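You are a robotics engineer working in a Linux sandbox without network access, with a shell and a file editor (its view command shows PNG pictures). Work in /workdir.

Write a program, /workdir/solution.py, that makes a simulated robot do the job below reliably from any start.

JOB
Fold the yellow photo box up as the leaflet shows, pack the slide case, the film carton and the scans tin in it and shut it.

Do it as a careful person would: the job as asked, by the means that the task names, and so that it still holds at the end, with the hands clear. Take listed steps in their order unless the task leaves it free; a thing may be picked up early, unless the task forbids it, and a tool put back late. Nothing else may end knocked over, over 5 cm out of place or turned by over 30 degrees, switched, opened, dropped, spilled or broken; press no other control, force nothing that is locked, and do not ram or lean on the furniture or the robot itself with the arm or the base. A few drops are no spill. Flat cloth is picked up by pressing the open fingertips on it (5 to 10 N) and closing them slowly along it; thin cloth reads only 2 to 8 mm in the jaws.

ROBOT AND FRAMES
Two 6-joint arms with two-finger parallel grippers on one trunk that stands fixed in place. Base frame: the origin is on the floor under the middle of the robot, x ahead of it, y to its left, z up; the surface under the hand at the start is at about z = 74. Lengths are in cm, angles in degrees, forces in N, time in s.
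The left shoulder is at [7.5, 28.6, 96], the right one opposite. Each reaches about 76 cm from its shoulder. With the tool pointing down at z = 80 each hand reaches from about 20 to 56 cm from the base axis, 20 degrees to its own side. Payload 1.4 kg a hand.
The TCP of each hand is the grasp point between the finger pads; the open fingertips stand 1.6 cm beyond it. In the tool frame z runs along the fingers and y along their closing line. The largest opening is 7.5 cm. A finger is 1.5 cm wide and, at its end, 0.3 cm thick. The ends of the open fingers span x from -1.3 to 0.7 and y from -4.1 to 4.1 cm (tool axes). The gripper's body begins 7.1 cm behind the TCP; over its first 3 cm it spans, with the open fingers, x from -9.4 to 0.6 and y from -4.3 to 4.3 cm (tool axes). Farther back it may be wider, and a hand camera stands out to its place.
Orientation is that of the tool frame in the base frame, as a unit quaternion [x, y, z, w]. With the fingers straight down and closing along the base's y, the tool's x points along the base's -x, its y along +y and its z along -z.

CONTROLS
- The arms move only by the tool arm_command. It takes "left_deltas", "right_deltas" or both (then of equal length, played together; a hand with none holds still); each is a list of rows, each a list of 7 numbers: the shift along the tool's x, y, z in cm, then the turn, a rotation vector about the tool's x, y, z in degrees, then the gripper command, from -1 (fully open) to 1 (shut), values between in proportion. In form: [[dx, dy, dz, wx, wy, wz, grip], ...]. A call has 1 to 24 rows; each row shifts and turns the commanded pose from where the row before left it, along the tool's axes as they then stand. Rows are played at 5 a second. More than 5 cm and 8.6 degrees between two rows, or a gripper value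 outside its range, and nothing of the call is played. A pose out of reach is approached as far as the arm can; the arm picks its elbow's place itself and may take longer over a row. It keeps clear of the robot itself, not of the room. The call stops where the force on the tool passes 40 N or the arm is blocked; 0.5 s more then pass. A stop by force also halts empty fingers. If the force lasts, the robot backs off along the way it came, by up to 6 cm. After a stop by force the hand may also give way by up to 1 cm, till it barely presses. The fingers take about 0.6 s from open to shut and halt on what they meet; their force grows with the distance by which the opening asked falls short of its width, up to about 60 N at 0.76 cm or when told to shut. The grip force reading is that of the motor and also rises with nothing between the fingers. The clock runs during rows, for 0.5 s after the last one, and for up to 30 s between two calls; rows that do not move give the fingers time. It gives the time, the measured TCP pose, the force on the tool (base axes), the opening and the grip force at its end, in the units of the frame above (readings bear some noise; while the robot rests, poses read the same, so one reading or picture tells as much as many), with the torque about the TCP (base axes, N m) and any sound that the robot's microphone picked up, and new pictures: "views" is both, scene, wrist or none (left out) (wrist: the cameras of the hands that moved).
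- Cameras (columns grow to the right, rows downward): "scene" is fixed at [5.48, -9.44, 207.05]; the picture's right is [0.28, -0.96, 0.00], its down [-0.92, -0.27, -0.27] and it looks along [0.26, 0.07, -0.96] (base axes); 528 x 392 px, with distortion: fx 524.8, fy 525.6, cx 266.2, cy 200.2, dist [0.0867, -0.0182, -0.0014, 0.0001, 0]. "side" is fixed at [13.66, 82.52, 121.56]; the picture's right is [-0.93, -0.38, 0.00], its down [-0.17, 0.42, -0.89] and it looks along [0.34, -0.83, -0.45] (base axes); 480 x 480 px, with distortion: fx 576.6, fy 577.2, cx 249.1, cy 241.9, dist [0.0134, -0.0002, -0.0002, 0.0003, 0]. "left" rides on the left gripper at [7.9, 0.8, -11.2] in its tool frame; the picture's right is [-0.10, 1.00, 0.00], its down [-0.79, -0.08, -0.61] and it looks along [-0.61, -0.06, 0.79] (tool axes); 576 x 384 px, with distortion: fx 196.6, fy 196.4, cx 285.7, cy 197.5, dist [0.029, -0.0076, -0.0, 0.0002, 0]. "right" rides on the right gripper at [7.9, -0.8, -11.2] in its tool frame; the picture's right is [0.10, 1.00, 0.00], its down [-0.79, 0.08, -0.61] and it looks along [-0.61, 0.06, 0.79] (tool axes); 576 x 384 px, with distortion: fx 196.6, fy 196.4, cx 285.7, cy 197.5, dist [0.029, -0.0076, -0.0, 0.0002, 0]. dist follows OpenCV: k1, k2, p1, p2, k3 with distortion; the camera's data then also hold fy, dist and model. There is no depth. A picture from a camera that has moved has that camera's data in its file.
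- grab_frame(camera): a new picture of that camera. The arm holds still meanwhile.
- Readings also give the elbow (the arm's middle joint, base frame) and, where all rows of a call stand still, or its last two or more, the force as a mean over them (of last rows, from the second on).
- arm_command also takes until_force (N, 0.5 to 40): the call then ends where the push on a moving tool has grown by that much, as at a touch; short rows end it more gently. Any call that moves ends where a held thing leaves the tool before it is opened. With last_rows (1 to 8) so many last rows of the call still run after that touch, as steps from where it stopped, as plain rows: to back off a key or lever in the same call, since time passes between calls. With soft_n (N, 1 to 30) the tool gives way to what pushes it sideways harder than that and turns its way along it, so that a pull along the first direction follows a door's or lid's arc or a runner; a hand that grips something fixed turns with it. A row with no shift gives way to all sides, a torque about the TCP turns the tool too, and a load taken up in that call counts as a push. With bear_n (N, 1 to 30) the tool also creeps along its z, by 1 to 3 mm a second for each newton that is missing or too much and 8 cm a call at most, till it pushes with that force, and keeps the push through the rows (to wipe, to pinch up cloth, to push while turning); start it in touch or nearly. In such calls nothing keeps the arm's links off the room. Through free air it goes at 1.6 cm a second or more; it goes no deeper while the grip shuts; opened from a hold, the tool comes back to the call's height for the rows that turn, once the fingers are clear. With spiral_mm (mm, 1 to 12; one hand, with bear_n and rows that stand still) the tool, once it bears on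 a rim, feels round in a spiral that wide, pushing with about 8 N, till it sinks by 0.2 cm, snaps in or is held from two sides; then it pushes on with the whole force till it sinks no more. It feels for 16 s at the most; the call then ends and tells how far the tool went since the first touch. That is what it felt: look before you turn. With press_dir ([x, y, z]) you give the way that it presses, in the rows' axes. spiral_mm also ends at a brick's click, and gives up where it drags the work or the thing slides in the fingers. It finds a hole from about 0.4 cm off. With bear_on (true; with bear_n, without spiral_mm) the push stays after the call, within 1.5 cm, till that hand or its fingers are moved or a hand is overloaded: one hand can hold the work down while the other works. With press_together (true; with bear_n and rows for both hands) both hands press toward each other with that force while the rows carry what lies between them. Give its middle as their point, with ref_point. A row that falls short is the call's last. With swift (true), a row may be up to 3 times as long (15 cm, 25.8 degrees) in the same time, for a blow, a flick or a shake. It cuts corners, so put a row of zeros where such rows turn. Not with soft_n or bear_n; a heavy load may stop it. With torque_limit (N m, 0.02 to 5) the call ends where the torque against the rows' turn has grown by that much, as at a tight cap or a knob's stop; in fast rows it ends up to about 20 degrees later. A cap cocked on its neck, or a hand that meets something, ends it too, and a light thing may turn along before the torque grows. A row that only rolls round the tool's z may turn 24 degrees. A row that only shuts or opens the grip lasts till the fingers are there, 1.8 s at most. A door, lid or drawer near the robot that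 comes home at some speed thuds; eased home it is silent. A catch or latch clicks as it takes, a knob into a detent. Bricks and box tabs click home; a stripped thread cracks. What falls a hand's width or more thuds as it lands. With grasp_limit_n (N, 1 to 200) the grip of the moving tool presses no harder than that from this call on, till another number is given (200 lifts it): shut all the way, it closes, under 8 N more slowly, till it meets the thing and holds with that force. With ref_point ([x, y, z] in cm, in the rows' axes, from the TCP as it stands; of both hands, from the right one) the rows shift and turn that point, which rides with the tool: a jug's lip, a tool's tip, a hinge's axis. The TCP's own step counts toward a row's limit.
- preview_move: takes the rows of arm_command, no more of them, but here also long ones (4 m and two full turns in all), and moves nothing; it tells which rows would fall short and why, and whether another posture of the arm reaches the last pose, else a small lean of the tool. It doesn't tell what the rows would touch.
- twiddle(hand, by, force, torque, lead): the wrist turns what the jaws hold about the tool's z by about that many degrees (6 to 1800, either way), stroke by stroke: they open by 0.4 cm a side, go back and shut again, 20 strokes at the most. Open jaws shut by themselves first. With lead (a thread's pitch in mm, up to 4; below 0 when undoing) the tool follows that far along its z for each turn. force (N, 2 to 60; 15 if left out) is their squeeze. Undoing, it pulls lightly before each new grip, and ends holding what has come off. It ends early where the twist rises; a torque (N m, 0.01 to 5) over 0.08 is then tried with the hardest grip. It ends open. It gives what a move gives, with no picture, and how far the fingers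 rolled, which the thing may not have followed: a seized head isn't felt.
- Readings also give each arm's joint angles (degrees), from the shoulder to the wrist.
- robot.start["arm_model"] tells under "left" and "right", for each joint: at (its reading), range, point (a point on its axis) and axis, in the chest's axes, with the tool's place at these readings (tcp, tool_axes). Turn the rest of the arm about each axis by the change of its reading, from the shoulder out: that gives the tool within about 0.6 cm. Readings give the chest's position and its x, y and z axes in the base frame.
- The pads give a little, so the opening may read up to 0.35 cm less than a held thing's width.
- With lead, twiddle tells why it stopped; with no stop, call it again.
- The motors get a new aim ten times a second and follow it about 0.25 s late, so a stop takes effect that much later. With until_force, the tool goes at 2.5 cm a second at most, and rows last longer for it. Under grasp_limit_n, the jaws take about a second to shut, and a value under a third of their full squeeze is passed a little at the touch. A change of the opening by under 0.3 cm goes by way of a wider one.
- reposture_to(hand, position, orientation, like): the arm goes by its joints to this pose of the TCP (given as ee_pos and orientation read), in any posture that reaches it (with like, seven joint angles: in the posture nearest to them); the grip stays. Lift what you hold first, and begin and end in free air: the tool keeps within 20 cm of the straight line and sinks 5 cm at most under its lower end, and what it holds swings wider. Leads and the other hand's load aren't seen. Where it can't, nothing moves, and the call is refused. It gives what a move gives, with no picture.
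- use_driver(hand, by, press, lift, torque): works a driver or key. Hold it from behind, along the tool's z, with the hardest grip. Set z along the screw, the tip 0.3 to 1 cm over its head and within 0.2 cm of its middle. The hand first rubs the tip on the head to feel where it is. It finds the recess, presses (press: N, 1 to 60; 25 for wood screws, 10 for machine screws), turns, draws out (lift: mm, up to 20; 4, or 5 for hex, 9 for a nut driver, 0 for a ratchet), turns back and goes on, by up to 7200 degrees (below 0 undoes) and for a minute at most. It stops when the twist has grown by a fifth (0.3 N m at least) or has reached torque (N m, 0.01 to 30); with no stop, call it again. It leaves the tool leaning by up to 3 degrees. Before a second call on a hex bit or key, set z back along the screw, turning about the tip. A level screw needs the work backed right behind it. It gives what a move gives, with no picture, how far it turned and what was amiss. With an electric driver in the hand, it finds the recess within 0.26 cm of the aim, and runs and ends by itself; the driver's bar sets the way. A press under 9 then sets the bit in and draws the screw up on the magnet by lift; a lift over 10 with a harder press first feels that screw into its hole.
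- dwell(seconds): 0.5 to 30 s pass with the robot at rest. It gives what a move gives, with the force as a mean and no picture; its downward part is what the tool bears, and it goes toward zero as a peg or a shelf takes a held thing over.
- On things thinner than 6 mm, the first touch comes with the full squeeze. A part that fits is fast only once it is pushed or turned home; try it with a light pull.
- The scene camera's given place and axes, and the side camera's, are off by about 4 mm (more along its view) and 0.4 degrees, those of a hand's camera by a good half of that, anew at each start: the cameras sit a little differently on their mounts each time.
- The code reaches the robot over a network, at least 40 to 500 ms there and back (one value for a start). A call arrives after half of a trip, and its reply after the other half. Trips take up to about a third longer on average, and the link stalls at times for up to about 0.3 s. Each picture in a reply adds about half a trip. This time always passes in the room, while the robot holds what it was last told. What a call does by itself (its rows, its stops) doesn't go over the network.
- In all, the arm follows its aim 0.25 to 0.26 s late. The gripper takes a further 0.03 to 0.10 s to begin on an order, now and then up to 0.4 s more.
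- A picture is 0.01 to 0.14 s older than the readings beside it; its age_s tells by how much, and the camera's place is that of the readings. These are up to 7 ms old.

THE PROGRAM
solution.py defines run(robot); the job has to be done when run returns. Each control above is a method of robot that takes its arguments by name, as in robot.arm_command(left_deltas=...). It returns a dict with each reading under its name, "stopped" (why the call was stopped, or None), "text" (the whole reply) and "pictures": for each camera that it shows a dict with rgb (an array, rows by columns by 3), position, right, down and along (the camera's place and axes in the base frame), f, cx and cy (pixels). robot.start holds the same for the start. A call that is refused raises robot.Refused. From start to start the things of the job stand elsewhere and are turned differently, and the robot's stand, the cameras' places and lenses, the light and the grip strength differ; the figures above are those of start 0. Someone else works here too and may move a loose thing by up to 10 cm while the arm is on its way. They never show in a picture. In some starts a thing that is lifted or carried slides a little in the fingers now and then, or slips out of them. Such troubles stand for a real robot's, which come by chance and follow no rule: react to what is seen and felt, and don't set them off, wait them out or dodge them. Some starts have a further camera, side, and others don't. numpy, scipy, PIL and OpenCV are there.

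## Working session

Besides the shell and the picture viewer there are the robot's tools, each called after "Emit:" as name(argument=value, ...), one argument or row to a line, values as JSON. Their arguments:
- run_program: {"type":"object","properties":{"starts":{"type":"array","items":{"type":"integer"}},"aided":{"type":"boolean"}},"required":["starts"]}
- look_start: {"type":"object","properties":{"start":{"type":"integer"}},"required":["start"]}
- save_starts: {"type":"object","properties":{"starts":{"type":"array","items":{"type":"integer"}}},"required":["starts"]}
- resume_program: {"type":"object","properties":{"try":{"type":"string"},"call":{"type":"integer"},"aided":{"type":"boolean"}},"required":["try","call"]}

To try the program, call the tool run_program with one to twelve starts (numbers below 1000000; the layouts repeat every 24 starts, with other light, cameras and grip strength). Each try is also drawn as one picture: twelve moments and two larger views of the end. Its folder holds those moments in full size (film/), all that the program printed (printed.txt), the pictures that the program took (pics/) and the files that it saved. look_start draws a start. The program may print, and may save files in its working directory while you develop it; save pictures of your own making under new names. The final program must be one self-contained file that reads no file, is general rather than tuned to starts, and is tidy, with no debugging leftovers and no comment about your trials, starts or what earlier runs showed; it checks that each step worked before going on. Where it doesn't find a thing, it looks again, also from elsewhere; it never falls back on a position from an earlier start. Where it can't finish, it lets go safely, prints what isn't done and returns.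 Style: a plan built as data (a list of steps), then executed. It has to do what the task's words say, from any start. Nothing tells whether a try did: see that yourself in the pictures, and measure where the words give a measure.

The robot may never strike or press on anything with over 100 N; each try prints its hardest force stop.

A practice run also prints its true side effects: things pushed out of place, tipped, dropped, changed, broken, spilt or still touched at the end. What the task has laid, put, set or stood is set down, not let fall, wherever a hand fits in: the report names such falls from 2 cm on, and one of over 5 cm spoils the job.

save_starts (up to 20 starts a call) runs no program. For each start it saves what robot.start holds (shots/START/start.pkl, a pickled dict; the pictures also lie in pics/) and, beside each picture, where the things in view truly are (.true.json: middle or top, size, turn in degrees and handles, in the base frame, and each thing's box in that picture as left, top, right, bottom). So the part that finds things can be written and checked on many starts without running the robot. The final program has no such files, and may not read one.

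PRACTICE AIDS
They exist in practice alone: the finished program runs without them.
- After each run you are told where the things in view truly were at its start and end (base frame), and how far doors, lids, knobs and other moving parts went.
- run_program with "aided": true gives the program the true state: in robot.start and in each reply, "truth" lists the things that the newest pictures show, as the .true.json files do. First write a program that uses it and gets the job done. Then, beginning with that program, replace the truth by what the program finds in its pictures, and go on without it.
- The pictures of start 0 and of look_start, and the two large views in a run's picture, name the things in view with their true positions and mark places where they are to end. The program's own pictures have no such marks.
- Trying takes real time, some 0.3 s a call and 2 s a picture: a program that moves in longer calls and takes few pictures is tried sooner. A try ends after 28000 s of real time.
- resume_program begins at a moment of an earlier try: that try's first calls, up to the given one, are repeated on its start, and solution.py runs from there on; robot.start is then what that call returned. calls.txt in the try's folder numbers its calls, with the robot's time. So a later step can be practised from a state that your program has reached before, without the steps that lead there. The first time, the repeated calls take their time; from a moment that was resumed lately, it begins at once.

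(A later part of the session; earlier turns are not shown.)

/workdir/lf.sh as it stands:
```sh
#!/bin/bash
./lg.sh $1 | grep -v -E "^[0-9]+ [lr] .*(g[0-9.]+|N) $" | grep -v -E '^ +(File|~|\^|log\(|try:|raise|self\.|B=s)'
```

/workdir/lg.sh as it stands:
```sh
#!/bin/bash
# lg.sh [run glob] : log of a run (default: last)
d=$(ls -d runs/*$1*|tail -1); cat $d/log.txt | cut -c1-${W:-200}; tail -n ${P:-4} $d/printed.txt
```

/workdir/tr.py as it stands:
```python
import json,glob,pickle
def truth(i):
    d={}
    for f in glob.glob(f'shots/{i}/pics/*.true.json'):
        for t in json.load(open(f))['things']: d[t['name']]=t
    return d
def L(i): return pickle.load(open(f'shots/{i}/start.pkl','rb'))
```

```bash
cd /workdir; cat dev/tap.py; ls runs | tail -8; ls runs/043*/ runs/043*/pics; ./lg.sh 043 | tail -50
```

```text
# ======== development tap (not part of the final program)
import pickle,time as _time
np.set_printoptions(suppress=True,precision=2,linewidth=200)
LOG=open('log.txt','w')
def log(*a): print(*a,file=LOG,flush=True)
SHORT={'left side':'LS','right side':'RS','left front ear':'LFE','right front ear':'RFE','left back ear':'LBE','right back ear':'RBE','front wall':'FW','wall top':'WT','inner wall':'IW','back wall':'BW','lid':'LID','flap':'FLAP','left wing':'LW','right wing':'RW'}
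def things(r):
    t=r.get('truth') or []
    if isinstance(t,dict): t=t['things']
    return {x['name'].replace('yellow photo box ','').replace('lid wing','wing').replace('lid flap','flap'):x for x in t}
def f1(v): return '['+' '.join(f'{x:.1f}' for x in v)+']'
def f2(v): return '['+' '.join(f'{x:.2f}' for x in v)+']'
class Tap:
    def __init__(s,robot):
        s.r=robot; s.start=robot.start; s.Refused=robot.Refused; s.n=0; s.rec=[]; s.T=things(robot.start); s.shown={}; s.t0=_time.time(); s.hook=None; s.keep(('start',{}),robot.start)
    def keep(s,call,r):
        s.rec.append((call,{k:({c:{a:b for a,b in p.items() if a!='rgb'} for c,p in v.items()} if k=='pictures' else v) for k,v in r.items()}))
        if s.n%10==0: s.save()
    def save(s): pickle.dump(s.rec,open('rec.pkl','wb'))
    def changes(s):
        now={SHORT[n]:f"{s.T[n]['now']:.0f}".replace('-0','0') for n in SHORT if n in s.T}
        b=s.T.get('yellow photo box')
        if b: now['B']=f"{b['centre'][0]},{b['centre'][1]},{b['yaw']:.0f}"+(f",z{b['centre'][2]}" if abs(b['centre'][2]-74.1)>.15 else '')+(f",t{b['tilt']}" if b['tilt'] else '')
        out=' '.join(f'{k}={v}' for k,v in now.items() if s.shown.get(k,'0')!=v); s.shown=now; return out
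    def __getattr__(s,name):
        def call(**k):
            s.n+=1
            try: r=getattr(s.r,name)(**k)
            except s.Refused as e: log(s.n,'REFUSED',name,e); raise
            s.T.update(things(r)); s.keep((name,k),r)
            if s.hook: s.hook(name,k,r)
            return r
        return call
038_start21
038_start45
038_start69
039_start21
040_start21
041_start21
042_start21
043_start21
runs/043_start21/:
belief_188.pkl
belief_194.pkl
belief_208.pkl
calls.txt
film
film.png
log.txt
pics
printed.txt
prior_188.pkl
prior_194.pkl
prior_208.pkl
rec.pkl
solution.py

runs/043_start21/pics:
225_left.json
225_left.png
231_right.json
231_right.png
246_right.json
246_right.png
261_right.json
261_right.png
191 l [-0.05 2.27 4.84] F[-4.7 1.5 16.5] g7.5 LS=92 RS=92 LBE=115 RBE=110
193 r a0.1 I[8.0 10.6] O[13.0 7.3] r-34 F[2.1 0.3 0.7] g6.0 LBE=117 RBE=113
194 look right moved [-0.0 -0.0 0.1] play [-0.1 0.0 0.2 0.2 -0.0 -0.0] 301 LS:82>82(92) LBE:95>95(117) RS:88>88(92) RBE:86>86(113) 
  plan 0.1/0.1s right [  0.   0.   0. 180.] [0.0 2.1 4.8]
195 r a-0.0 I[7.5 7.7] O[12.4 4.3] r-35 F[0.2 0.8 1.6] g6.0 B=38.0,5.8,-1
196 r a-0.2 I[-3.5 4.8] O[1.8 4.1] r-8 F[1.9 1.8 5.9] g5.4 LBE=118 RBE=116 FW=90 WT=56 IW=55 B=38.0,5.9,-1
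        FW 90.5 WT 56.3 IW 54.8 tab y -2.03 z 3.84 LFE 90.5 RFE 95.1 LS 91.9 RS 91.9
197 r a-0.2 I[-3.3 4.0] O[0.9 3.7] r-5 F[0.2 -0.0 4.4] g4.2 LFE=91 WT=65 IW=59
       4.2 FW 90.5 WT 64.6 IW 59.0 tab y -2.53 z 2.72 LFE 90.6 RFE 95.1 LS 91.7 RS 91.7
198 l [0.46 2.60 11.00] F[0.1 0.6 -1.3] g7.5 LS=88 RS=88 LFE=90 LBE=95 RBE=86 WT=66
       let go FW 90.1 WT 65.6 IW 59.0 tab y -2.60 z 2.66 LFE 90.5 RFE 94.9 LS 88.0 RS 87.6
199 r a-0.2 I[-3.4 3.2] O[0.3 3.2] r0 F[2.1 3.2 4.4] g3.7 LFE=93 RFE=93 FW=91 WT=74 IW=60
       gap 3.7 FW 90.6 WT 74.2 IW 60.0 tab y -3.12 z 1.83 LFE 93.4 RFE 93.4 LS 87.8 RS 87.8
200 r a-0.0 I[-2.9 2.1] O[0.3 2.1] r0 F[1.5 1.6 4.9] g3.2 LS=89 RS=89 FW=90 WT=85 IW=64
       gap 3.2 FW 90.5 WT 84.6 IW 64.4 tab y -4.20 z 0.87 LFE 92.6 RFE 92.6 LS 88.8 RS 88.8
201 r a-0.0 I[-2.2 1.4] O[0.2 1.4] r0 F[-1.5 -0.1 7.8] g2.4 5N LS=90 RS=90 LFE=90 RFE=90 FW=89 WT=92 IW=69 B=37.9,6.1,-1
       gap 2.4 FW 88.9 WT 92.4 IW 69.1 tab y -5.27 z 0.36 LFE 89.5 RFE 89.5 LS 89.5 RS 89.5
202 r a0.0 I[-1.1 1.6] O[-0.3 1.6] r2 F[-4.6 -2.4 5.3] g0.9 36N LS=88 RS=88 LBE=94 FW=90 WT=70 IW=110 B=38.0,6.5,0
       squeezed FW 90.3 WT 70.5 IW 109.6 tab y -7.03 z 0.29 LFE 89.9 RFE 89.9 LS 88.4 RS 88.3
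203 r a0.0 I[-1.1 1.6] O[-0.3 1.6] r2 F[-3.8 -1.8 5.2] g0.9 36N 
       squeezed FW 90.3 WT 70.5 IW 109.6 tab y -7.03 z 0.29 LFE 89.9 RFE 89.9 LS 88.4 RS 88.4
204 r a-0.1 I[-1.2 1.6] O[-0.1 1.8] r8 F[-1.2 1.8 12.0] g1.1 38N LS=89 RS=89 WT=77 IW=103 BW=1 B=38.1,6.6,0,z74.3,t1
       shear FW 90.5 WT 77.3 IW 103.1 tab y -7.03 z 0.21 LFE 90.0 RFE 90.0 LS 88.6 RS 88.6
205 r a-0.2 I[-0.3 0.8] O[2.0 1.3] r13 F[4.0 3.4 0.2] g2.3 RBE=85 IW=102 BW=0 B=38.1,5.3,-1
       open FW 89.6 WT 76.6 IW 102.4 tab y -6.90 z 0.23 LFE 89.6 RFE 89.6 LS 88.6 RS 88.6
206 r a-0.1 I[-1.1 0.6] O[4.6 2.2] r15 F[-4.4 -0.9 5.9] g6.0 B=38.1,5.5,-1
       open FW 89.6 WT 76.6 IW 102.4 tab y -6.90 z 0.23 LFE 89.6 RFE 89.6 LS 88.6 RS 88.6
207 r a-0.2 I[-1.2 7.9] O[4.7 7.9] r-0 F[-3.7 -3.3 -1.4] g6.0 
       up FW 89.6 WT 76.6 IW 102.4 tab y -6.90 z 0.23 LFE 89.6 RFE 89.6 LS 88.6 RS 88.6
208 look right moved [0.1 -0.5 -0.2] play [-0.0 0.0 0.0 -0.2 -0.1 0.0] 368 WT:73>73(77) IW:106>106(102) 
209 r a0.1 I[-1.2 7.1] O[-0.0 7.1] r-0 F[2.1 1.7 0.7] g1.2 
210 r a0.0 I[-0.5 6.2] O[-0.5 6.2] r-0 F[-1.9 -1.7 0.5] g0.0 14N 
211 r a-0.3 I[-0.9 6.4] O[-0.9 6.4] r-0 F[4.2 3.0 0.2] g0.0 13N 
212 r a-0.1 I[-0.4 6.3] O[-0.4 6.3] r0 F[1.7 1.7 -1.0] g0.0 14N 
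213 r a-0.1 I[-0.4 5.6] O[-0.4 5.6] r0 F[0.9 1.4 9.8] g0.0 13N !heard: click, click WT=80 IW=99
       press 5 FW 89.6 WT 80.4 IW 98.7 tab y -6.91 z 0.18 LFE 89.6 RFE 89.6 LS 88.7 RS 88.7
214 r a-0.0 I[-0.4 5.6] O[-0.4 5.6] r0 F[-0.2 -0.1 12.3] g0.0 14N 
       press 10 FW 89.6 WT 80.4 IW 98.7 tab y -6.91 z 0.18 LFE 89.6 RFE 89.6 LS 88.7 RS 88.7
215 r a-0.0 I[-0.3 5.5] O[-0.3 5.5] r0 F[-1.5 -1.7 17.4] g0.0 14N WT=82 IW=98
       press 16 FW 89.6 WT 81.5 IW 97.6 tab y -6.90 z 0.17 LFE 89.6 RFE 89.6 LS 88.8 RS 88.8
216 r a-0.0 I[-0.4 5.4] O[-0.4 5.4] r0 F[1.8 0.1 20.2] g0.0 14N WT=84 IW=96
       press 22 FW 89.5 WT 83.5 IW 95.7 tab y -6.91 z 0.15 LFE 89.6 RFE 89.6 LS 88.9 RS 88.9
217 r a0.1 I[-0.4 5.2] O[-0.4 5.2] r1 F[-1.6 -0.1 25.8] g0.0 13N WT=90 IW=89
       press 28 FW 89.7 WT 90.4 IW 88.8 tab y -6.90 z 0.06 LFE 89.6 RFE 89.6 LS 89.2 RS 89.2
218 r a0.0 I[-0.4 5.2] O[-0.4 5.2] r0 F[-0.9 -0.5 26.5] g0.0 14N LS=90 RS=90 WT=94 IW=85
       wait FW 89.8 WT 93.8 IW 85.4 tab y -6.91 z 0.02 LFE 89.6 RFE 89.6 LS 89.6 RS 89.6
219 r a-1.5 I[-0.3 7.3] O[-0.3 7.3] r2 F[0.0 -0.8 -0.4] g0.0 13N B=38.3,5.4,0
       up FW 89.5 WT 94.0 IW 85.2 tab y -6.91 z 0.03 LFE 89.6 RFE 89.6 LS 89.7 RS 89.7
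220 r a-1.5 I[-0.3 7.4] O[-0.3 7.4] r2 F[-0.1 0.1 -0.9] g0.0 14N 
       wait FW 89.5 WT 94.0 IW 85.2 tab y -6.91 z 0.03 LFE 89.6 RFE 89.6 LS 89.7 RS 89.7
```

View /workdir/runs/043_start21/film.png

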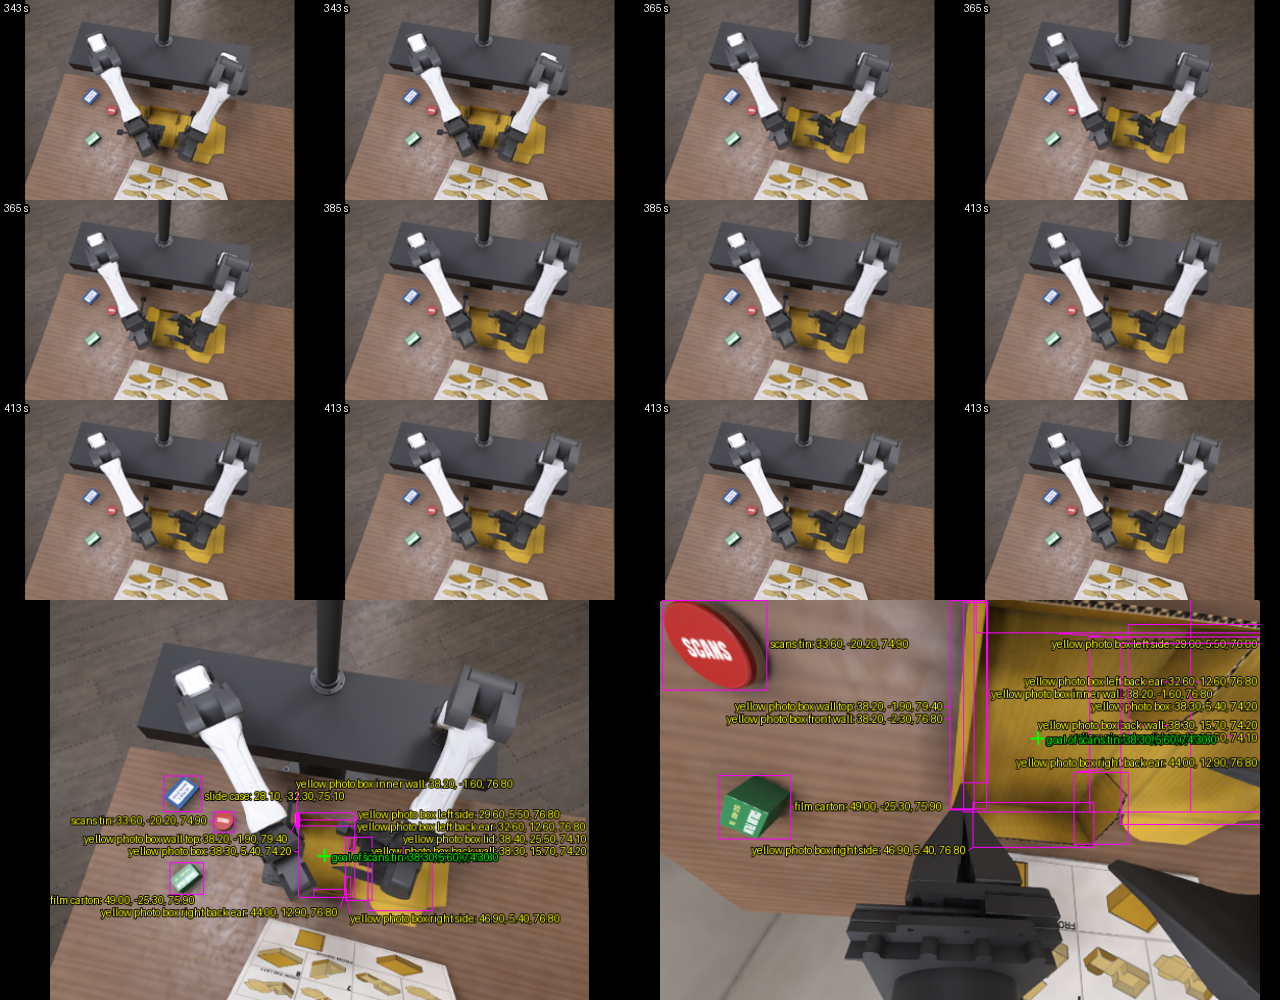

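```bash
cd /workdir && ./lf.sh 035 | tail -60; cat dev/reach2.py; python3 -c "
from tr import *
t=truth(21)
for k,v in t.items(): print(k,v)
" | cut -c1-400
```

```text
203 look left moved [-0.1 0.0 0.3] play [0.0 -0.0 -0.0 0.0 0.1 0.0] 134 LW:70>71(68) 
205 l a0.3 I[-2.8 0.4] O[3.7 0.6] r2 F[9.0 4.6 27.3] g6.4 B=37.9,5.3,3
206 l a0.2 I[-2.6 0.5] O[0.6 0.6] r1 F[4.6 1.1 16.0] g3.2 LW=85
207 l a0.4 I[-2.8 0.4] O[-2.1 1.0] r44 F[1.4 -6.0 23.8] g1.0 23N LW=155
209 l a0.2 I[-2.3 2.5] O[5.2 2.6] r1 F[-0.0 -0.7 -1.4] g7.5 LW=92
210 look left moved [-0.0 -0.1 0.4] play [0.0 0.0 -0.0 -0.0 -0.0 -0.0] 189 LW:70>84(92) 
== fold right wing 86 1.5 t= 410.1
213 l a0.1 I[-0.7 7.4] O[5.8 7.0] r-4 F[-0.3 -3.2 -0.5] g6.5 RBE=79 RW=1
214 look left moved [0.1 -0.1 0.0] play [-0.0 0.1 0.0 0.0 0.1 -0.1] 146 
  plan 0.0/0.1s left [  0.   0.   0. 180.] None
217 l a-0.1 I[0.1 0.3] O[4.6 0.1] r-3 F[-1.4 -2.8 16.2] g4.5 13N RW=0 B=37.9,5.4,3
218 l a-0.3 I[-0.1 0.3] O[2.6 1.6] r26 F[1.3 -2.0 20.5] g3.0 RW=9 B=37.8,5.4,3
219 l a0.1 I[-0.0 2.6] O[7.4 2.6] r0 F[-0.4 -3.9 1.8] g7.5 B=37.9,5.4,3
220 look left moved [-0.0 -0.2 -0.1] play [0.0 0.0 -0.0 -0.0 0.0 -0.0] 94 RW:15>6(9) 
224 l a-0.3 I[-1.5 -0.1] O[1.7 3.0] r43 F[0.5 5.0 18.0] g4.4 6N RW=58 B=37.8,5.3,4
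225 l a-0.1 I[-1.6 2.5] O[5.9 2.5] r0 F[-0.6 -3.2 0.1] g7.5 RW=25 B=37.6,5.3,4
226 look left moved [-0.2 -0.0 1.4] play [0.0 -0.0 0.0 -0.1 -0.0 -0.0] 100 RW:33>26(25) 
229 l a-0.1 I[-2.4 0.3] O[4.3 0.4] r0 F[0.1 0.3 22.2] g6.7 7N RW=26
230 l a-0.1 I[-1.7 1.1] O[0.5 3.3] r44 F[-1.1 0.3 3.6] g3.2 6N !stopped in row 12 (left hand): the force on the tool passed its limit at 46 N (the readings are from after the stop); the commanded pose
231 l a0.1 I[-3.2 1.4] O[4.3 0.8] r-5 F[-0.7 -4.0 0.7] g7.5 FW=50 RW=40 B=37.0,5.1,6
232 look left moved [-0.6 -0.1 1.8] play [0.0 0.0 0.1 -0.1 -0.1 0.0] 105 RW:70>41(40) 
233 l a0.3 I[-3.4 0.5] O[4.1 0.3] r-2 F[0.0 5.2 7.1] g7.5 B=36.9,5.0,7
235 l a0.3 I[-3.8 -0.2] O[1.3 -0.5] r-3 F[-2.6 0.5 36.5] g5.1 RW=63 B=37.0,5.0,7
236 l a0.2 I[-4.1 0.4] O[-3.4 1.0] r43 F[-0.5 0.9 10.9] g1.0 12N IW=65 RW=160 B=36.8,5.1,7
237 l a0.0 I[-5.5 1.8] O[2.0 1.2] r-5 F[-0.1 -2.9 1.5] g7.5 IW=66 RW=84
238 look left moved [-0.4 -0.1 0.1] play [0.0 0.0 0.0 -0.1 -0.0 0.0] 123 RW:70>87(84) 
240 l a0.1 I[-4.4 0.0] O[0.5 -0.3] r-4 F[-4.7 -2.8 28.0] g4.9 IW=65
241 l a0.0 I[-4.5 -0.2] O[-0.2 -0.4] r-3 F[-3.3 6.4 35.2] g4.4 10N RW=98 B=36.9,5.1,6
242 l a0.0 I[-4.8 0.3] O[-4.3 0.7] r43 F[-0.2 5.8 10.9] g0.6 FLAP=1 RW=171 B=36.8,5.1,7
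244 l a0.0 I[-6.2 1.7] O[1.3 1.1] r-5 F[0.1 -1.8 1.7] g7.5 IW=66 RW=103 B=36.7,5.0,7
245 look left moved [-0.3 0.5 1.5] play [0.0 -0.0 0.0 0.0 -0.0 -0.0] 175 RW:84>102(103) 
== fold flap 86 1.5 t= 485.1
248 l a-0.2 I[-0.8 7.2] O[5.7 6.8] r-4 F[-2.3 0.1 0.1] g6.5 LS=80
249 look left moved [0.2 -0.5 -1.1] play [-0.3 0.2 0.1 -0.1 0.1 0.4] 320 LW:92>88(92) RS:85>87(85) 
  plan 0.9/0.0s left [  0. -18.   0.   0.] None
251 l a-0.6 I[-0.8 0.3] O[5.8 -0.0] r-3 F[-3.5 -4.7 29.8] g6.5 IW=65
252 l a-0.6 I[-0.1 0.3] O[5.0 0.1] r-2 F[-1.7 2.2 27.4] g5.1 10N B=36.7,5.5,7
253 l a-0.5 I[0.4 0.5] O[4.0 2.4] r28 F[0.0 3.4 13.7] g4.1 14N FLAP=33 B=36.7,5.4,7
254 l a-0.2 I[0.5 2.5] O[8.0 2.6] r0 F[1.0 -0.2 -0.7] g7.5 FLAP=11
255 look left moved [0.0 0.0 -0.8] play [-0.0 -0.0 -0.0 -0.0 -0.0 0.0] 236 FLAP:15>10(11) 
258 l a-0.5 I[-1.4 0.3] O[4.9 0.1] r-1 F[-3.9 3.2 21.8] g6.3 7N FW=49 IW=64 B=36.6,5.8,7
259 l a-0.7 I[-0.9 0.3] O[2.1 3.4] r45 F[2.4 7.2 13.7] g4.4 4N LFE=86 IW=65 FLAP=66 B=36.7,5.2,7
260 l a0.1 I[-0.9 2.5] O[6.6 2.6] r0 F[1.8 -0.1 -1.2] g7.5 RFE=88 FW=52 IW=66 FLAP=33 B=36.8,4.7,7
261 look left moved [0.2 -0.6 0.5] play [-0.0 0.0 0.0 0.0 0.0 -0.0] 242 FLAP:35>33(33) 
264 l a-0.5 I[-2.6 0.3] O[3.9 0.4] r0 F[-2.2 3.0 17.6] g6.5 7N FLAP=37 B=36.8,4.8,7
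265 l a-0.6 I[-2.8 0.2] O[-2.0 1.0] r43 F[1.9 -3.1 26.6] g1.1 FW=51 FLAP=156
266 l a-0.0 I[-2.7 2.5] O[4.8 2.5] r0 F[2.2 -0.3 -1.2] g7.5 FW=52 FLAP=78
267 look left moved [-0.1 0.4 -0.0] play [0.0 -0.0 -0.1 0.0 -0.1 0.0] 281 FLAP:70>119(78) 
270 l a-0.5 I[-3.0 0.2] O[0.1 0.2] r0 F[-3.0 1.0 18.1] g3.2 10N FW=51 FLAP=93 B=36.8,4.9,7
271 l a-0.7 I[-3.5 0.2] O[-2.7 0.8] r43 F[3.8 -2.3 26.0] g1.0 27N FLAP=159
273 l a-0.1 I[-3.3 2.6] O[4.2 2.6] r0 F[1.3 -0.9 -0.7] g7.5 FLAP=95
274 look left moved [0.0 -0.1 0.1] play [-0.0 0.0 -0.0 0.0 -0.0 -0.0] 327 FLAP:78>98(95) 
== raise_back t= 548.2
276 r [2.00 -7.65 7.98] F[1.9 1.5 1.1] g0.2 19N LBE=87 FW=31 WT=7 IW=54 B=37.9,10.3,0
279 r [-0.20 -2.36 1.00] F[-3.0 -2.2 2.9] g0.0 44N !stopped in row 4 (right hand): the held thing left the tool; the commanded pose is now the measured one LS=76 RS=86 RFE=98 LBE=88 FW=2 WT=24 IW=154 
280 r [-0.29 -2.41 0.65] F[0.1 -0.9 18.3] g0.0 44N RFE=100 WT=26
  plan 0.2/0.4s left [0. 0. 0. 0.] [3.7 10.1 0.7]
~~~^^^^^^^^^^^^^^^^^^^^^^^^^^^^^^^^^^^^^^^^^^^^^^^^^^^^^^^^^^^^^^^^^^^^^^^^^^^^^^^^^^^^^^^^^^^^^^^^^^^^
<run_path>.Failed: the box is not where it was

import sys; sys.path[:0]=['dev','.']
import glob,time
for f in sorted(glob.glob('src/[a-h]_*.py')): exec(open(f).read())
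np.set_printoptions(suppress=True,precision=1,linewidth=200)
class Stop(Exception): pass
_ch=choose; LAST=[]
def choose(*a,**k):
    r=_ch(*a,**k); LAST.append(r); return r
class J(Job):
    def __init__(s,place,leaf=62):
        from tr import L
        s.belief=Belief(L(0)); s.belief.expect('box',place); s.things={}; s.leaflet=(leaf,12,0); s.holding=None
    def hold(s,*a): raise Stop
    def make_way(s,*a): raise Stop
OPS=[(('fold','left side',80),84),(('fold','right side',80),84),(('fold','inner wall',14),20)]+[(('tuck',f'{a} {b} ear'),88) for b in ('back','front') for a in ('left','right')]+[(('roll_front',),None)]+[(('fold',n,86),86) for n in ('left wing','right wing','flap')]+[(('raise_back',),55),(('shut',),0)]
def costs(place,ops=range(99),leaf=62):
    j=J(place,leaf); out=[]
    for i,(op,res) in enumerate(OPS):
        if i in ops:
            try: getattr(j,op[0])(*op[1:])
            except (Stop,Failed): r=LAST[-1]; out.append('%4.1f%s'%(r[0],r[1][0]) if r[1] else '  -  ')
        else: out.append('     ')
        if op[0]=='raise_back': j.belief.expect('back wall',res)
        elif res: j.belief.expect(op[1],res)
        else:
            for n in ('front wall','wall top','inner wall','left side','right side'): j.belief.expect(n,90)
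    return out
if __name__=='__main__':
    print('              LS    RS    IW    LBE   RBE   LFE   RFE   FW    LW    RW    FLAP  BACK  SHUT')
    for place in eval(sys.argv[1]):
        t=time.time(); print('%12s'%','.join(map(str,place)),*costs(place,*[eval(a) for a in sys.argv[2:]]),'%.0fs'%(time.time()-t),flush=True)
yellow photo box {'name': 'yellow photo box', 'centre': [35.6, 9.2, 74.1], 'size': [17.3, 15.3, 0.3], 'yaw': 19.0, 'tilt': 0, 'foot_top_z': [74.0, 74.3], 'box': [271, 82, 383, 198]}
slide case {'name': 'slide case', 'centre': [28.1, -32.3, 75.1], 'size': [7.5, 5.5, 2.2], 'yaw': -27.0, 'tilt': 0, 'foot_top_z': [74.0, 76.2], 'box': [67, 113, 121, 165]}
yellow photo box inside {'name': 'yellow photo box inside', 'top': [35.5, 9.4, 74.3], 'size': [14.6, 11.6], 'yaw': 19.0}
film carton {'name': 'film carton', 'centre': [49.0, -25.3, 75.9], 'size': [6.0, 3.8, 3.8], 'yaw': -38.0, 'tilt': 0, 'foot_top_z': [74.0, 77.8], 'box': [170, 206, 199, 234]}
scans tin {'name': 'scans tin', 'centre': [33.6, -20.2, 74.9], 'size': [5.0, 5.0, 1.9], 'yaw': 90.0, 'tilt': 0, 'foot_top_z': [74.0, 75.9], 'box': [159, 146, 190, 174]}
yellow photo box left side {'name': 'yellow photo box left side', 'centre': [24.9, 5.6, 74.1], 'moves': 'turns', 'axis': [-0.32, 0.95, 0.0], 'pivot': [27.4, 6.4, 74.1], 'now': -0.0, 'shut_open': [90.0, 0.0], 'box': [256, 42, 359, 127]}
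yellow photo box left front ear {'name': 'yellow photo box left front ear', 'centre': [28.2, -4.1, 74.1], 'handles': [[29.9, -5.9, 74.1]], 'moves': 'turns', 'axis': [-0.95, -0.32, 0.0], 'pivot': [27.2, -1.4, 74.1], 'now': -0.0, 'shut_open': [90.0, 0.0], 'box': [230, 98, 272, 140]}
yellow photo box front wall {'name': 'yellow photo box front wall', 'centre': [38.9, -0.5, 74.1], 'moves': 'turns', 'axis': [-0.95, -0.32, 0.0], 'pivot': [38.1, 2.0, 74.1], 'now': -0.0, 'shut_open': [90.0, 0.0], 'box': [245, 128, 309, 206]}
yellow photo box left back ear {'name': 'yellow photo box left back ear', 'centre': [21.6, 15.3, 74.1], 'handles': [[21.8, 17.8, 74.1]], 'moves': 'turns', 'axis': [0.95, 0.32, 0.0], 'pivot': [22.5, 12.5, 74.1], 'now': 0.0, 'shut_open': [90.0, 0.0], 'box': [350, 26, 402, 81]}
yellow photo box wall top {'name': 'yellow photo box wall top', 'centre': [39.9, -3.3, 74.1], 'moves': 'turns', 'axis': [-0.95, -0.32, 0.0], 'pivot': [39.8, -3.0, 74.1], 'now': -0.0, 'shut_open': [90.0, 0.0], 'box': [243, 142, 287, 206]}
yellow photo box inner wall {'name': 'yellow photo box inner wall', 'centre': [40.9, -6.1, 74.1], 'handles': [[41.4, -7.8, 74.1]], 'moves': 'turns', 'axis': [-0.95, -0.32, 0.0], 'pivot': [40.0, -3.7, 74.1], 'now': -0.0, 'shut_open': [90.0, 0.0], 'box': [222, 143, 285, 212]}
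yellow photo box back wall {'name': 'yellow photo box back wall', 'centre': [32.2, 19.0, 74.1], 'moves': 'turns', 'axis': [0.95, 0.32, 0.0], 'pivot': [33.1, 16.5, 74.1], 'now': -0.0, 'shut_open': [90.0, 0.0], 'box': [360, 62, 413, 173]}
yellow photo box right side {'name': 'yellow photo box right side', 'centre': [46.3, 12.9, 74.1], 'moves': 'turns', 'axis': [0.32, -0.95, 0.0], 'pivot': [43.8, 12.1, 74.1], 'now': -0.0, 'shut_open': [90.0, 0.0], 'box': [311, 174, 384, 214]}
yellow photo box right front ear {'name': 'yellow photo box right front ear', 'centre': [49.6, 3.2, 74.1], 'handles': [[49.9, 0.9, 74.1]], 'moves': 'turns', 'axis': [-0.95, -0.32, 0.0], 'pivot': [48.7, 6.0, 74.1], 'now': -0.0, 'shut_open': [90.0, 0.0], 'box': [287, 198, 319, 219]}
yellow photo box left lid wing {'name': 'yellow photo box left lid wing', 'centre': [19.3, 25.3, 74.1], 'handles': [[17.3, 25.9, 74.1]], 'moves': 'turns', 'axis': [-0.32, 0.95, 0.0], 'pivot': [21.3, 25.6, 74.1], 'now': 0.0, 'shut_open': [90.0, 0.0], 'box': [404, -2, 524, 63]}
yellow photo box lid {'name': 'yellow photo box lid', 'centre': [29.1, 28.3, 74.1], 'moves': 'turns', 'axis': [0.95, 0.32, 0.0], 'pivot': [31.4, 21.5, 74.1], 'now': 0.0, 'shut_open': [90.0, 0.0], 'box': [399, 0, 532, 161]}
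```

```bash
cd /workdir && ls runs | sed -n '30,60p' | tr '\n' ' '; W=130 ./lg.sh 036 | sed -n '/fold left wing/,/raise_back/p' | cut -c1-130 | head -90
```

```text
030_start21 031_start21 032_start21 033_start21 034_start21 034_start45 034_start69 035_start21 036_start69 037_start21 037_start45 037_start69 038_start21 038_start45 038_start69 039_start21 040_start21 041_start21 042_start21 043_start21 == fold left wing 86 1.5 t= 337.6
179 l a0.1 I[-0.6 7.2] O[5.9 6.7] r-4 F[-0.2 -1.3 -0.7] g6.5 FW=77
180 look left moved [0.1 -0.0 0.4] play [-0.0 0.0 -0.0 0.1 0.0 -0.0] 231 
  plan 3.2/0.0s left [-1.5 18.   0.   0. ] None
181 l a0.0 I[-0.4 1.3] O[6.0 0.9] r-3 F[1.7 -0.7 1.6] g6.5 FW=76
182 l a0.1 I[-0.1 0.4] O[6.4 0.3] r-2 F[13.7 0.8 32.0] g6.5 
183 l a0.2 I[0.4 0.3] O[5.3 0.2] r-1 F[7.1 3.4 29.8] g4.9 16N B=37.6,4.9,0
184 l a0.4 I[1.4 0.7] O[3.1 1.7] r28 F[-0.7 -1.0 12.8] g2.0 RFE=86 FW=74 WT=50 LW=6 B=37.4,5.2,1
185 l a-0.1 I[1.4 2.6] O[8.9 2.5] r-0 F[-0.4 -1.6 -1.6] g7.5 FW=73 LW=7
186 look left moved [-0.3 0.4 1.8] play [0.0 -0.0 -0.0 0.0 -0.1 -0.0] 154 FW:77>77(73) LW:15>6(7) 
187 l a-0.0 I[-1.7 1.3] O[5.5 1.0] r-3 F[-0.5 -0.2 -0.5] g7.2 
188 l a0.0 I[-1.2 0.8] O[5.9 0.5] r-2 F[2.5 -3.2 4.6] g7.2 !stopped in row 5 (left hand): the force on the tool passed its limit a
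189 l a0.4 I[-0.6 0.6] O[4.9 0.5] r-1 F[0.0 1.7 15.6] g5.5 8N FW=74 WT=49 IW=40 LW=8 B=37.3,5.2,2
190 l a0.6 I[0.2 0.7] O[3.0 3.6] r46 F[-2.3 3.1 18.0] g4.0 11N LW=53 B=37.3,5.2,1
191 l a0.2 I[0.6 2.5] O[8.1 2.6] r1 F[-0.3 -1.5 -2.4] g7.5 LW=23 B=37.2,5.2,2
192 look left moved [-0.2 0.1 0.8] play [0.0 -0.0 -0.0 0.0 -0.0 -0.0] 145 LW:32>24(23) 
193 l a0.4 I[-2.3 1.1] O[5.2 1.2] r1 F[0.3 1.0 1.4] g7.5 
194 l a0.4 I[-2.0 0.4] O[5.4 0.5] r1 F[12.3 4.1 31.0] g7.5 WT=48
195 l a0.5 I[-2.0 0.4] O[4.6 0.6] r2 F[6.3 3.1 26.0] g6.6 9N LW=24
196 l a0.6 I[-1.2 0.6] O[0.3 2.2] r48 F[-0.6 -1.6 21.9] g2.2 LW=117
197 l a0.2 I[-0.7 2.5] O[6.8 2.6] r1 F[0.7 -0.9 -1.1] g7.5 FW=75 IW=39 LW=62
198 look left moved [-0.1 -0.1 0.3] play [0.0 0.0 0.0 0.0 0.1 0.0] 146 LW:70>65(62) 
199 l a0.3 I[-2.9 1.3] O[3.6 1.4] r1 F[0.2 1.9 0.6] g6.5 
200 l a0.4 I[-2.6 0.4] O[3.8 0.6] r1 F[11.0 3.9 29.1] g6.4 
201 l a0.4 I[-2.5 0.5] O[0.7 0.6] r2 F[8.4 3.0 29.2] g3.2 LW=88
202 l a0.4 I[-2.4 0.9] O[-1.9 1.5] r45 F[2.8 -0.8 19.8] g0.8 15N LW=150
203 l a0.4 I[-2.4 0.9] O[-1.8 1.4] r46 F[1.8 -1.6 18.9] g0.8 15N 
204 l a0.3 I[-2.0 2.5] O[5.5 2.6] r1 F[-0.5 -0.7 -1.3] g7.5 LW=89
205 look left moved [0.0 0.0 0.1] play [-0.0 -0.0 -0.0 0.0 -0.0 -0.0] 201 LW:70>84(89) 
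206 l a0.5 I[-2.0 8.6] O[5.5 8.7] r1 F[0.1 0.6 -1.9] g7.5 
== fold right wing 86 1.5 t= 404.1
208 l a0.1 I[-0.7 7.4] O[5.8 7.0] r-4 F[-0.3 -0.2 0.5] g6.5 WT=47
209 look left moved [0.0 0.0 0.1] play [0.0 -0.0 0.0 -0.0 -0.0 -0.0] 148 
  plan 0.0/0.1s left [  0.   0.   0. 180.] None
210 l a0.1 I[-0.9 1.3] O[5.6 0.8] r-4 F[-0.8 -1.6 0.9] g6.5 
211 l a0.0 I[-0.6 0.6] O[5.8 0.2] r-4 F[-1.2 -2.3 19.1] g6.5 
212 l a0.0 I[0.3 0.5] O[4.6 0.3] r-2 F[-0.2 2.1 16.9] g4.3 10N RFE=87 FW=76 RW=1
213 l a-0.0 I[-0.3 0.2] O[3.5 2.1] r26 F[-0.5 -0.9 21.3] g4.2 11N RW=30
214 l a0.1 I[-0.2 2.6] O[7.3 2.6] r0 F[-0.1 -4.3 0.3] g7.5 RW=9
215 look left moved [0.1 0.0 -0.2] play [-0.0 -0.0 -0.0 -0.0 -0.0 -0.0] 95 RW:15>8(9) 
216 l a0.1 I[-1.7 1.3] O[5.5 0.9] r-3 F[-0.5 0.3 1.3] g7.2 
217 l a0.0 I[-1.5 0.5] O[5.6 0.2] r-3 F[-1.4 -2.3 15.1] g7.1 
218 l a-0.1 I[-1.1 0.4] O[4.5 0.3] r-2 F[-0.0 1.7 20.8] g5.6 14N RW=10 B=37.3,5.3,2
219 l a-0.3 I[-1.4 0.2] O[1.6 3.0] r43 F[0.3 4.3 17.7] g4.1 6N LFE=89 FW=77 IW=38 RW=53 B=37.1,5.1,4
220 l a0.1 I[-1.4 2.6] O[6.2 2.6] r0 F[0.1 -2.7 1.3] g7.5 WT=46 RW=24
221 look left moved [-0.2 -0.2 1.5] play [0.0 0.0 0.0 -0.0 -0.0 -0.0] 94 RW:34>23(24) 
222 l a0.2 I[-2.6 1.3] O[4.9 1.3] r-0 F[-0.3 3.5 -1.8] g7.5 
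223 l a-0.0 I[-2.4 0.5] O[5.2 0.6] r0 F[-1.6 -1.3 16.1] g7.5 
224 l a-0.1 I[-2.3 0.4] O[4.2 0.5] r0 F[-0.6 -2.9 19.7] g6.4 9N FW=78 RW=25
225 l a-0.2 I[-2.9 -0.1] O[-2.3 0.5] r43 F[-0.3 1.1 16.4] g0.9 7N LW=88 RW=150
226 l a0.1 I[-2.8 2.6] O[4.7 2.6] r-0 F[-0.0 -3.8 0.4] g7.5 RW=75
227 look left moved [-0.0 0.1 0.1] play [0.0 -0.0 0.0 -0.1 0.0 0.0] 108 RW:70>78(75) 
228 l a0.1 I[-3.3 1.2] O[2.7 1.2] r0 F[-0.0 2.8 -1.4] g6.0 
229 l a-0.0 I[-3.2 0.5] O[2.6 0.5] r0 F[0.1 -1.1 14.4] g5.7 
230 l a-0.0 I[-3.1 0.5] O[0.1 0.5] r0 F[-1.2 -1.3 20.4] g3.2 14N RW=93
231 l a-0.1 I[-4.1 -0.3] O[-3.4 0.4] r41 F[1.4 2.4 25.4] g1.0 11N RW=158
232 l a-0.1 I[-4.1 -0.3] O[-3.4 0.4] r41 F[0.9 2.5 25.3] g1.0 11N 
233 l a0.1 I[-4.1 2.5] O[3.4 2.5] r0 F[-0.2 -2.5 1.2] g7.5 IW=37 RW=95 B=37.1,5.0,4
234 look left moved [-0.0 0.1 0.3] play [0.0 -0.0 0.1 -0.1 0.0 -0.0] 154 RW:75>98(95) 
235 l a0.3 I[-3.8 8.7] O[3.7 8.7] r0 F[0.4 0.2 -1.6] g7.5 
== fold flap 86 1.5 t= 469.7
237 l a-0.2 I[-0.8 7.2] O[5.8 6.7] r-4 F[-0.2 0.3 -0.1] g6.6 
238 look left moved [0.1 -0.2 -0.5] play [-0.1 0.1 0.0 -0.0 0.0 0.1] 329 LW:88>83(88) 
  plan 0.7/0.0s left [  0. -18.   0.   0.] None
239 l a-0.2 I[-0.9 1.2] O[5.7 0.7] r-4 F[0.5 0.8 1.7] g6.6 
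240 l a-0.4 I[-0.6 0.5] O[5.9 0.1] r-3 F[-3.6 -4.5 31.0] g6.5 
241 l a-0.3 I[0.0 0.5] O[4.9 0.3] r-2 F[-0.7 2.1 24.3] g4.9 14N FW=77 B=37.1,5.3,3
242 l a-0.2 I[0.4 0.6] O[4.1 2.6] r28 F[0.8 1.9 17.3] g4.1 12N FLAP=31
243 l a-0.2 I[0.4 2.6] O[7.9 2.7] r0 F[-1.5 -0.6 -0.5] g7.5 FLAP=9
244 look left moved [-0.0 0.1 -0.4] play [0.0 -0.0 0.0 -0.1 -0.1 0.0] 239 FLAP:15>9(9) 
245 l a0.0 I[-1.6 1.3] O[5.6 0.9] r-3 F[-0.0 -0.2 1.0] g7.2 
246 l a-0.4 I[-1.4 0.5] O[5.7 0.3] r-2 F[-2.8 -3.9 29.1] g7.1 
247 l a-0.3 I[-1.1 0.5] O[4.8 0.4] r-1 F[-2.2 3.4 19.9] g5.9 9N FLAP=10 B=37.1,5.4,3
248 l a-0.4 I[-0.8 0.6] O[2.4 3.7] r44 F[2.2 9.0 16.5] g4.5 4N FW=78 WT=45 FLAP=64 B=37.1,5.3,4
249 l a-0.1 I[-0.9 2.5] O[6.7 2.5] r0 F[0.3 -0.2 -1.8] g7.5 RFE=88 FW=82 WT=44 IW=36 FLAP=29 B=37.1,4.6,4
250 look left moved [0.1 -0.7 0.5] play [-0.0 0.0 0.0 -0.1 -0.1 -0.0] 241 FW:77>77(82) FLAP:33>29(29) 
251 l a-0.1 I[-2.7 1.4] O[4.8 1.4] r-0 F[0.6 -0.0 2.0] g7.5 
252 l a-0.4 I[-2.7 0.5] O[4.8 0.5] r-0 F[-3.1 3.2 25.0] g7.5 
253 l a-0.4 I[-2.5 0.6] O[4.2 0.6] r0 F[-0.5 2.1 20.9] g6.7 8N FLAP=32
254 l a-0.6 I[-2.7 0.5] O[-1.4 1.7] r44 F[2.4 -1.7 27.8] g1.9 FLAP=138
255 l a0.1 I[-2.7 2.6] O[4.8 2.6] r0 F[2.6 -0.3 -1.7] g7.5 FLAP=73
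256 look left moved [0.1 0.0 0.1] play [-0.0 -0.0 0.0 -0.1 0.0 -0.0] 264 FLAP:70>74(73) 
257 l a0.0 I[-3.1 1.3] O[2.6 1.3] r0 F[-0.8 -0.4 2.1] g5.7 
258 l a-0.4 I[-3.1 0.5] O[2.6 0.5] r0 F[-3.3 2.4 26.7] g5.7 
259 l a-0.4 I[-3.1 0.6] O[0.4 0.6] r1 F[-0.5 2.9 20.1] g3.5 16N FLAP=92
260 l a-0.5 I[-3.4 0.5] O[-2.8 1.2] r43 F[2.5 1.3 19.9] g0.9 26N FLAP=162
261 l a-0.5 I[-3.4 0.6] O[-2.8 1.2] r43 F[2.5 1.9 19.8] g0.9 26N 
262 l a0.0 I[-3.3 2.5] O[4.2 2.5] r0 F[1.9 -0.5 -1.3] g7.5 FLAP=97
263 look left moved [-0.0 0.1 -0.1] play [0.0 -0.0 0.0 -0.1 -0.0 0.0] 339 FLAP:73>93(97) 
264 l a0.3 I[-3.4 8.5] O[4.1 8.6] r0 F[-0.2 -0.3 -0.1] g7.5 
```

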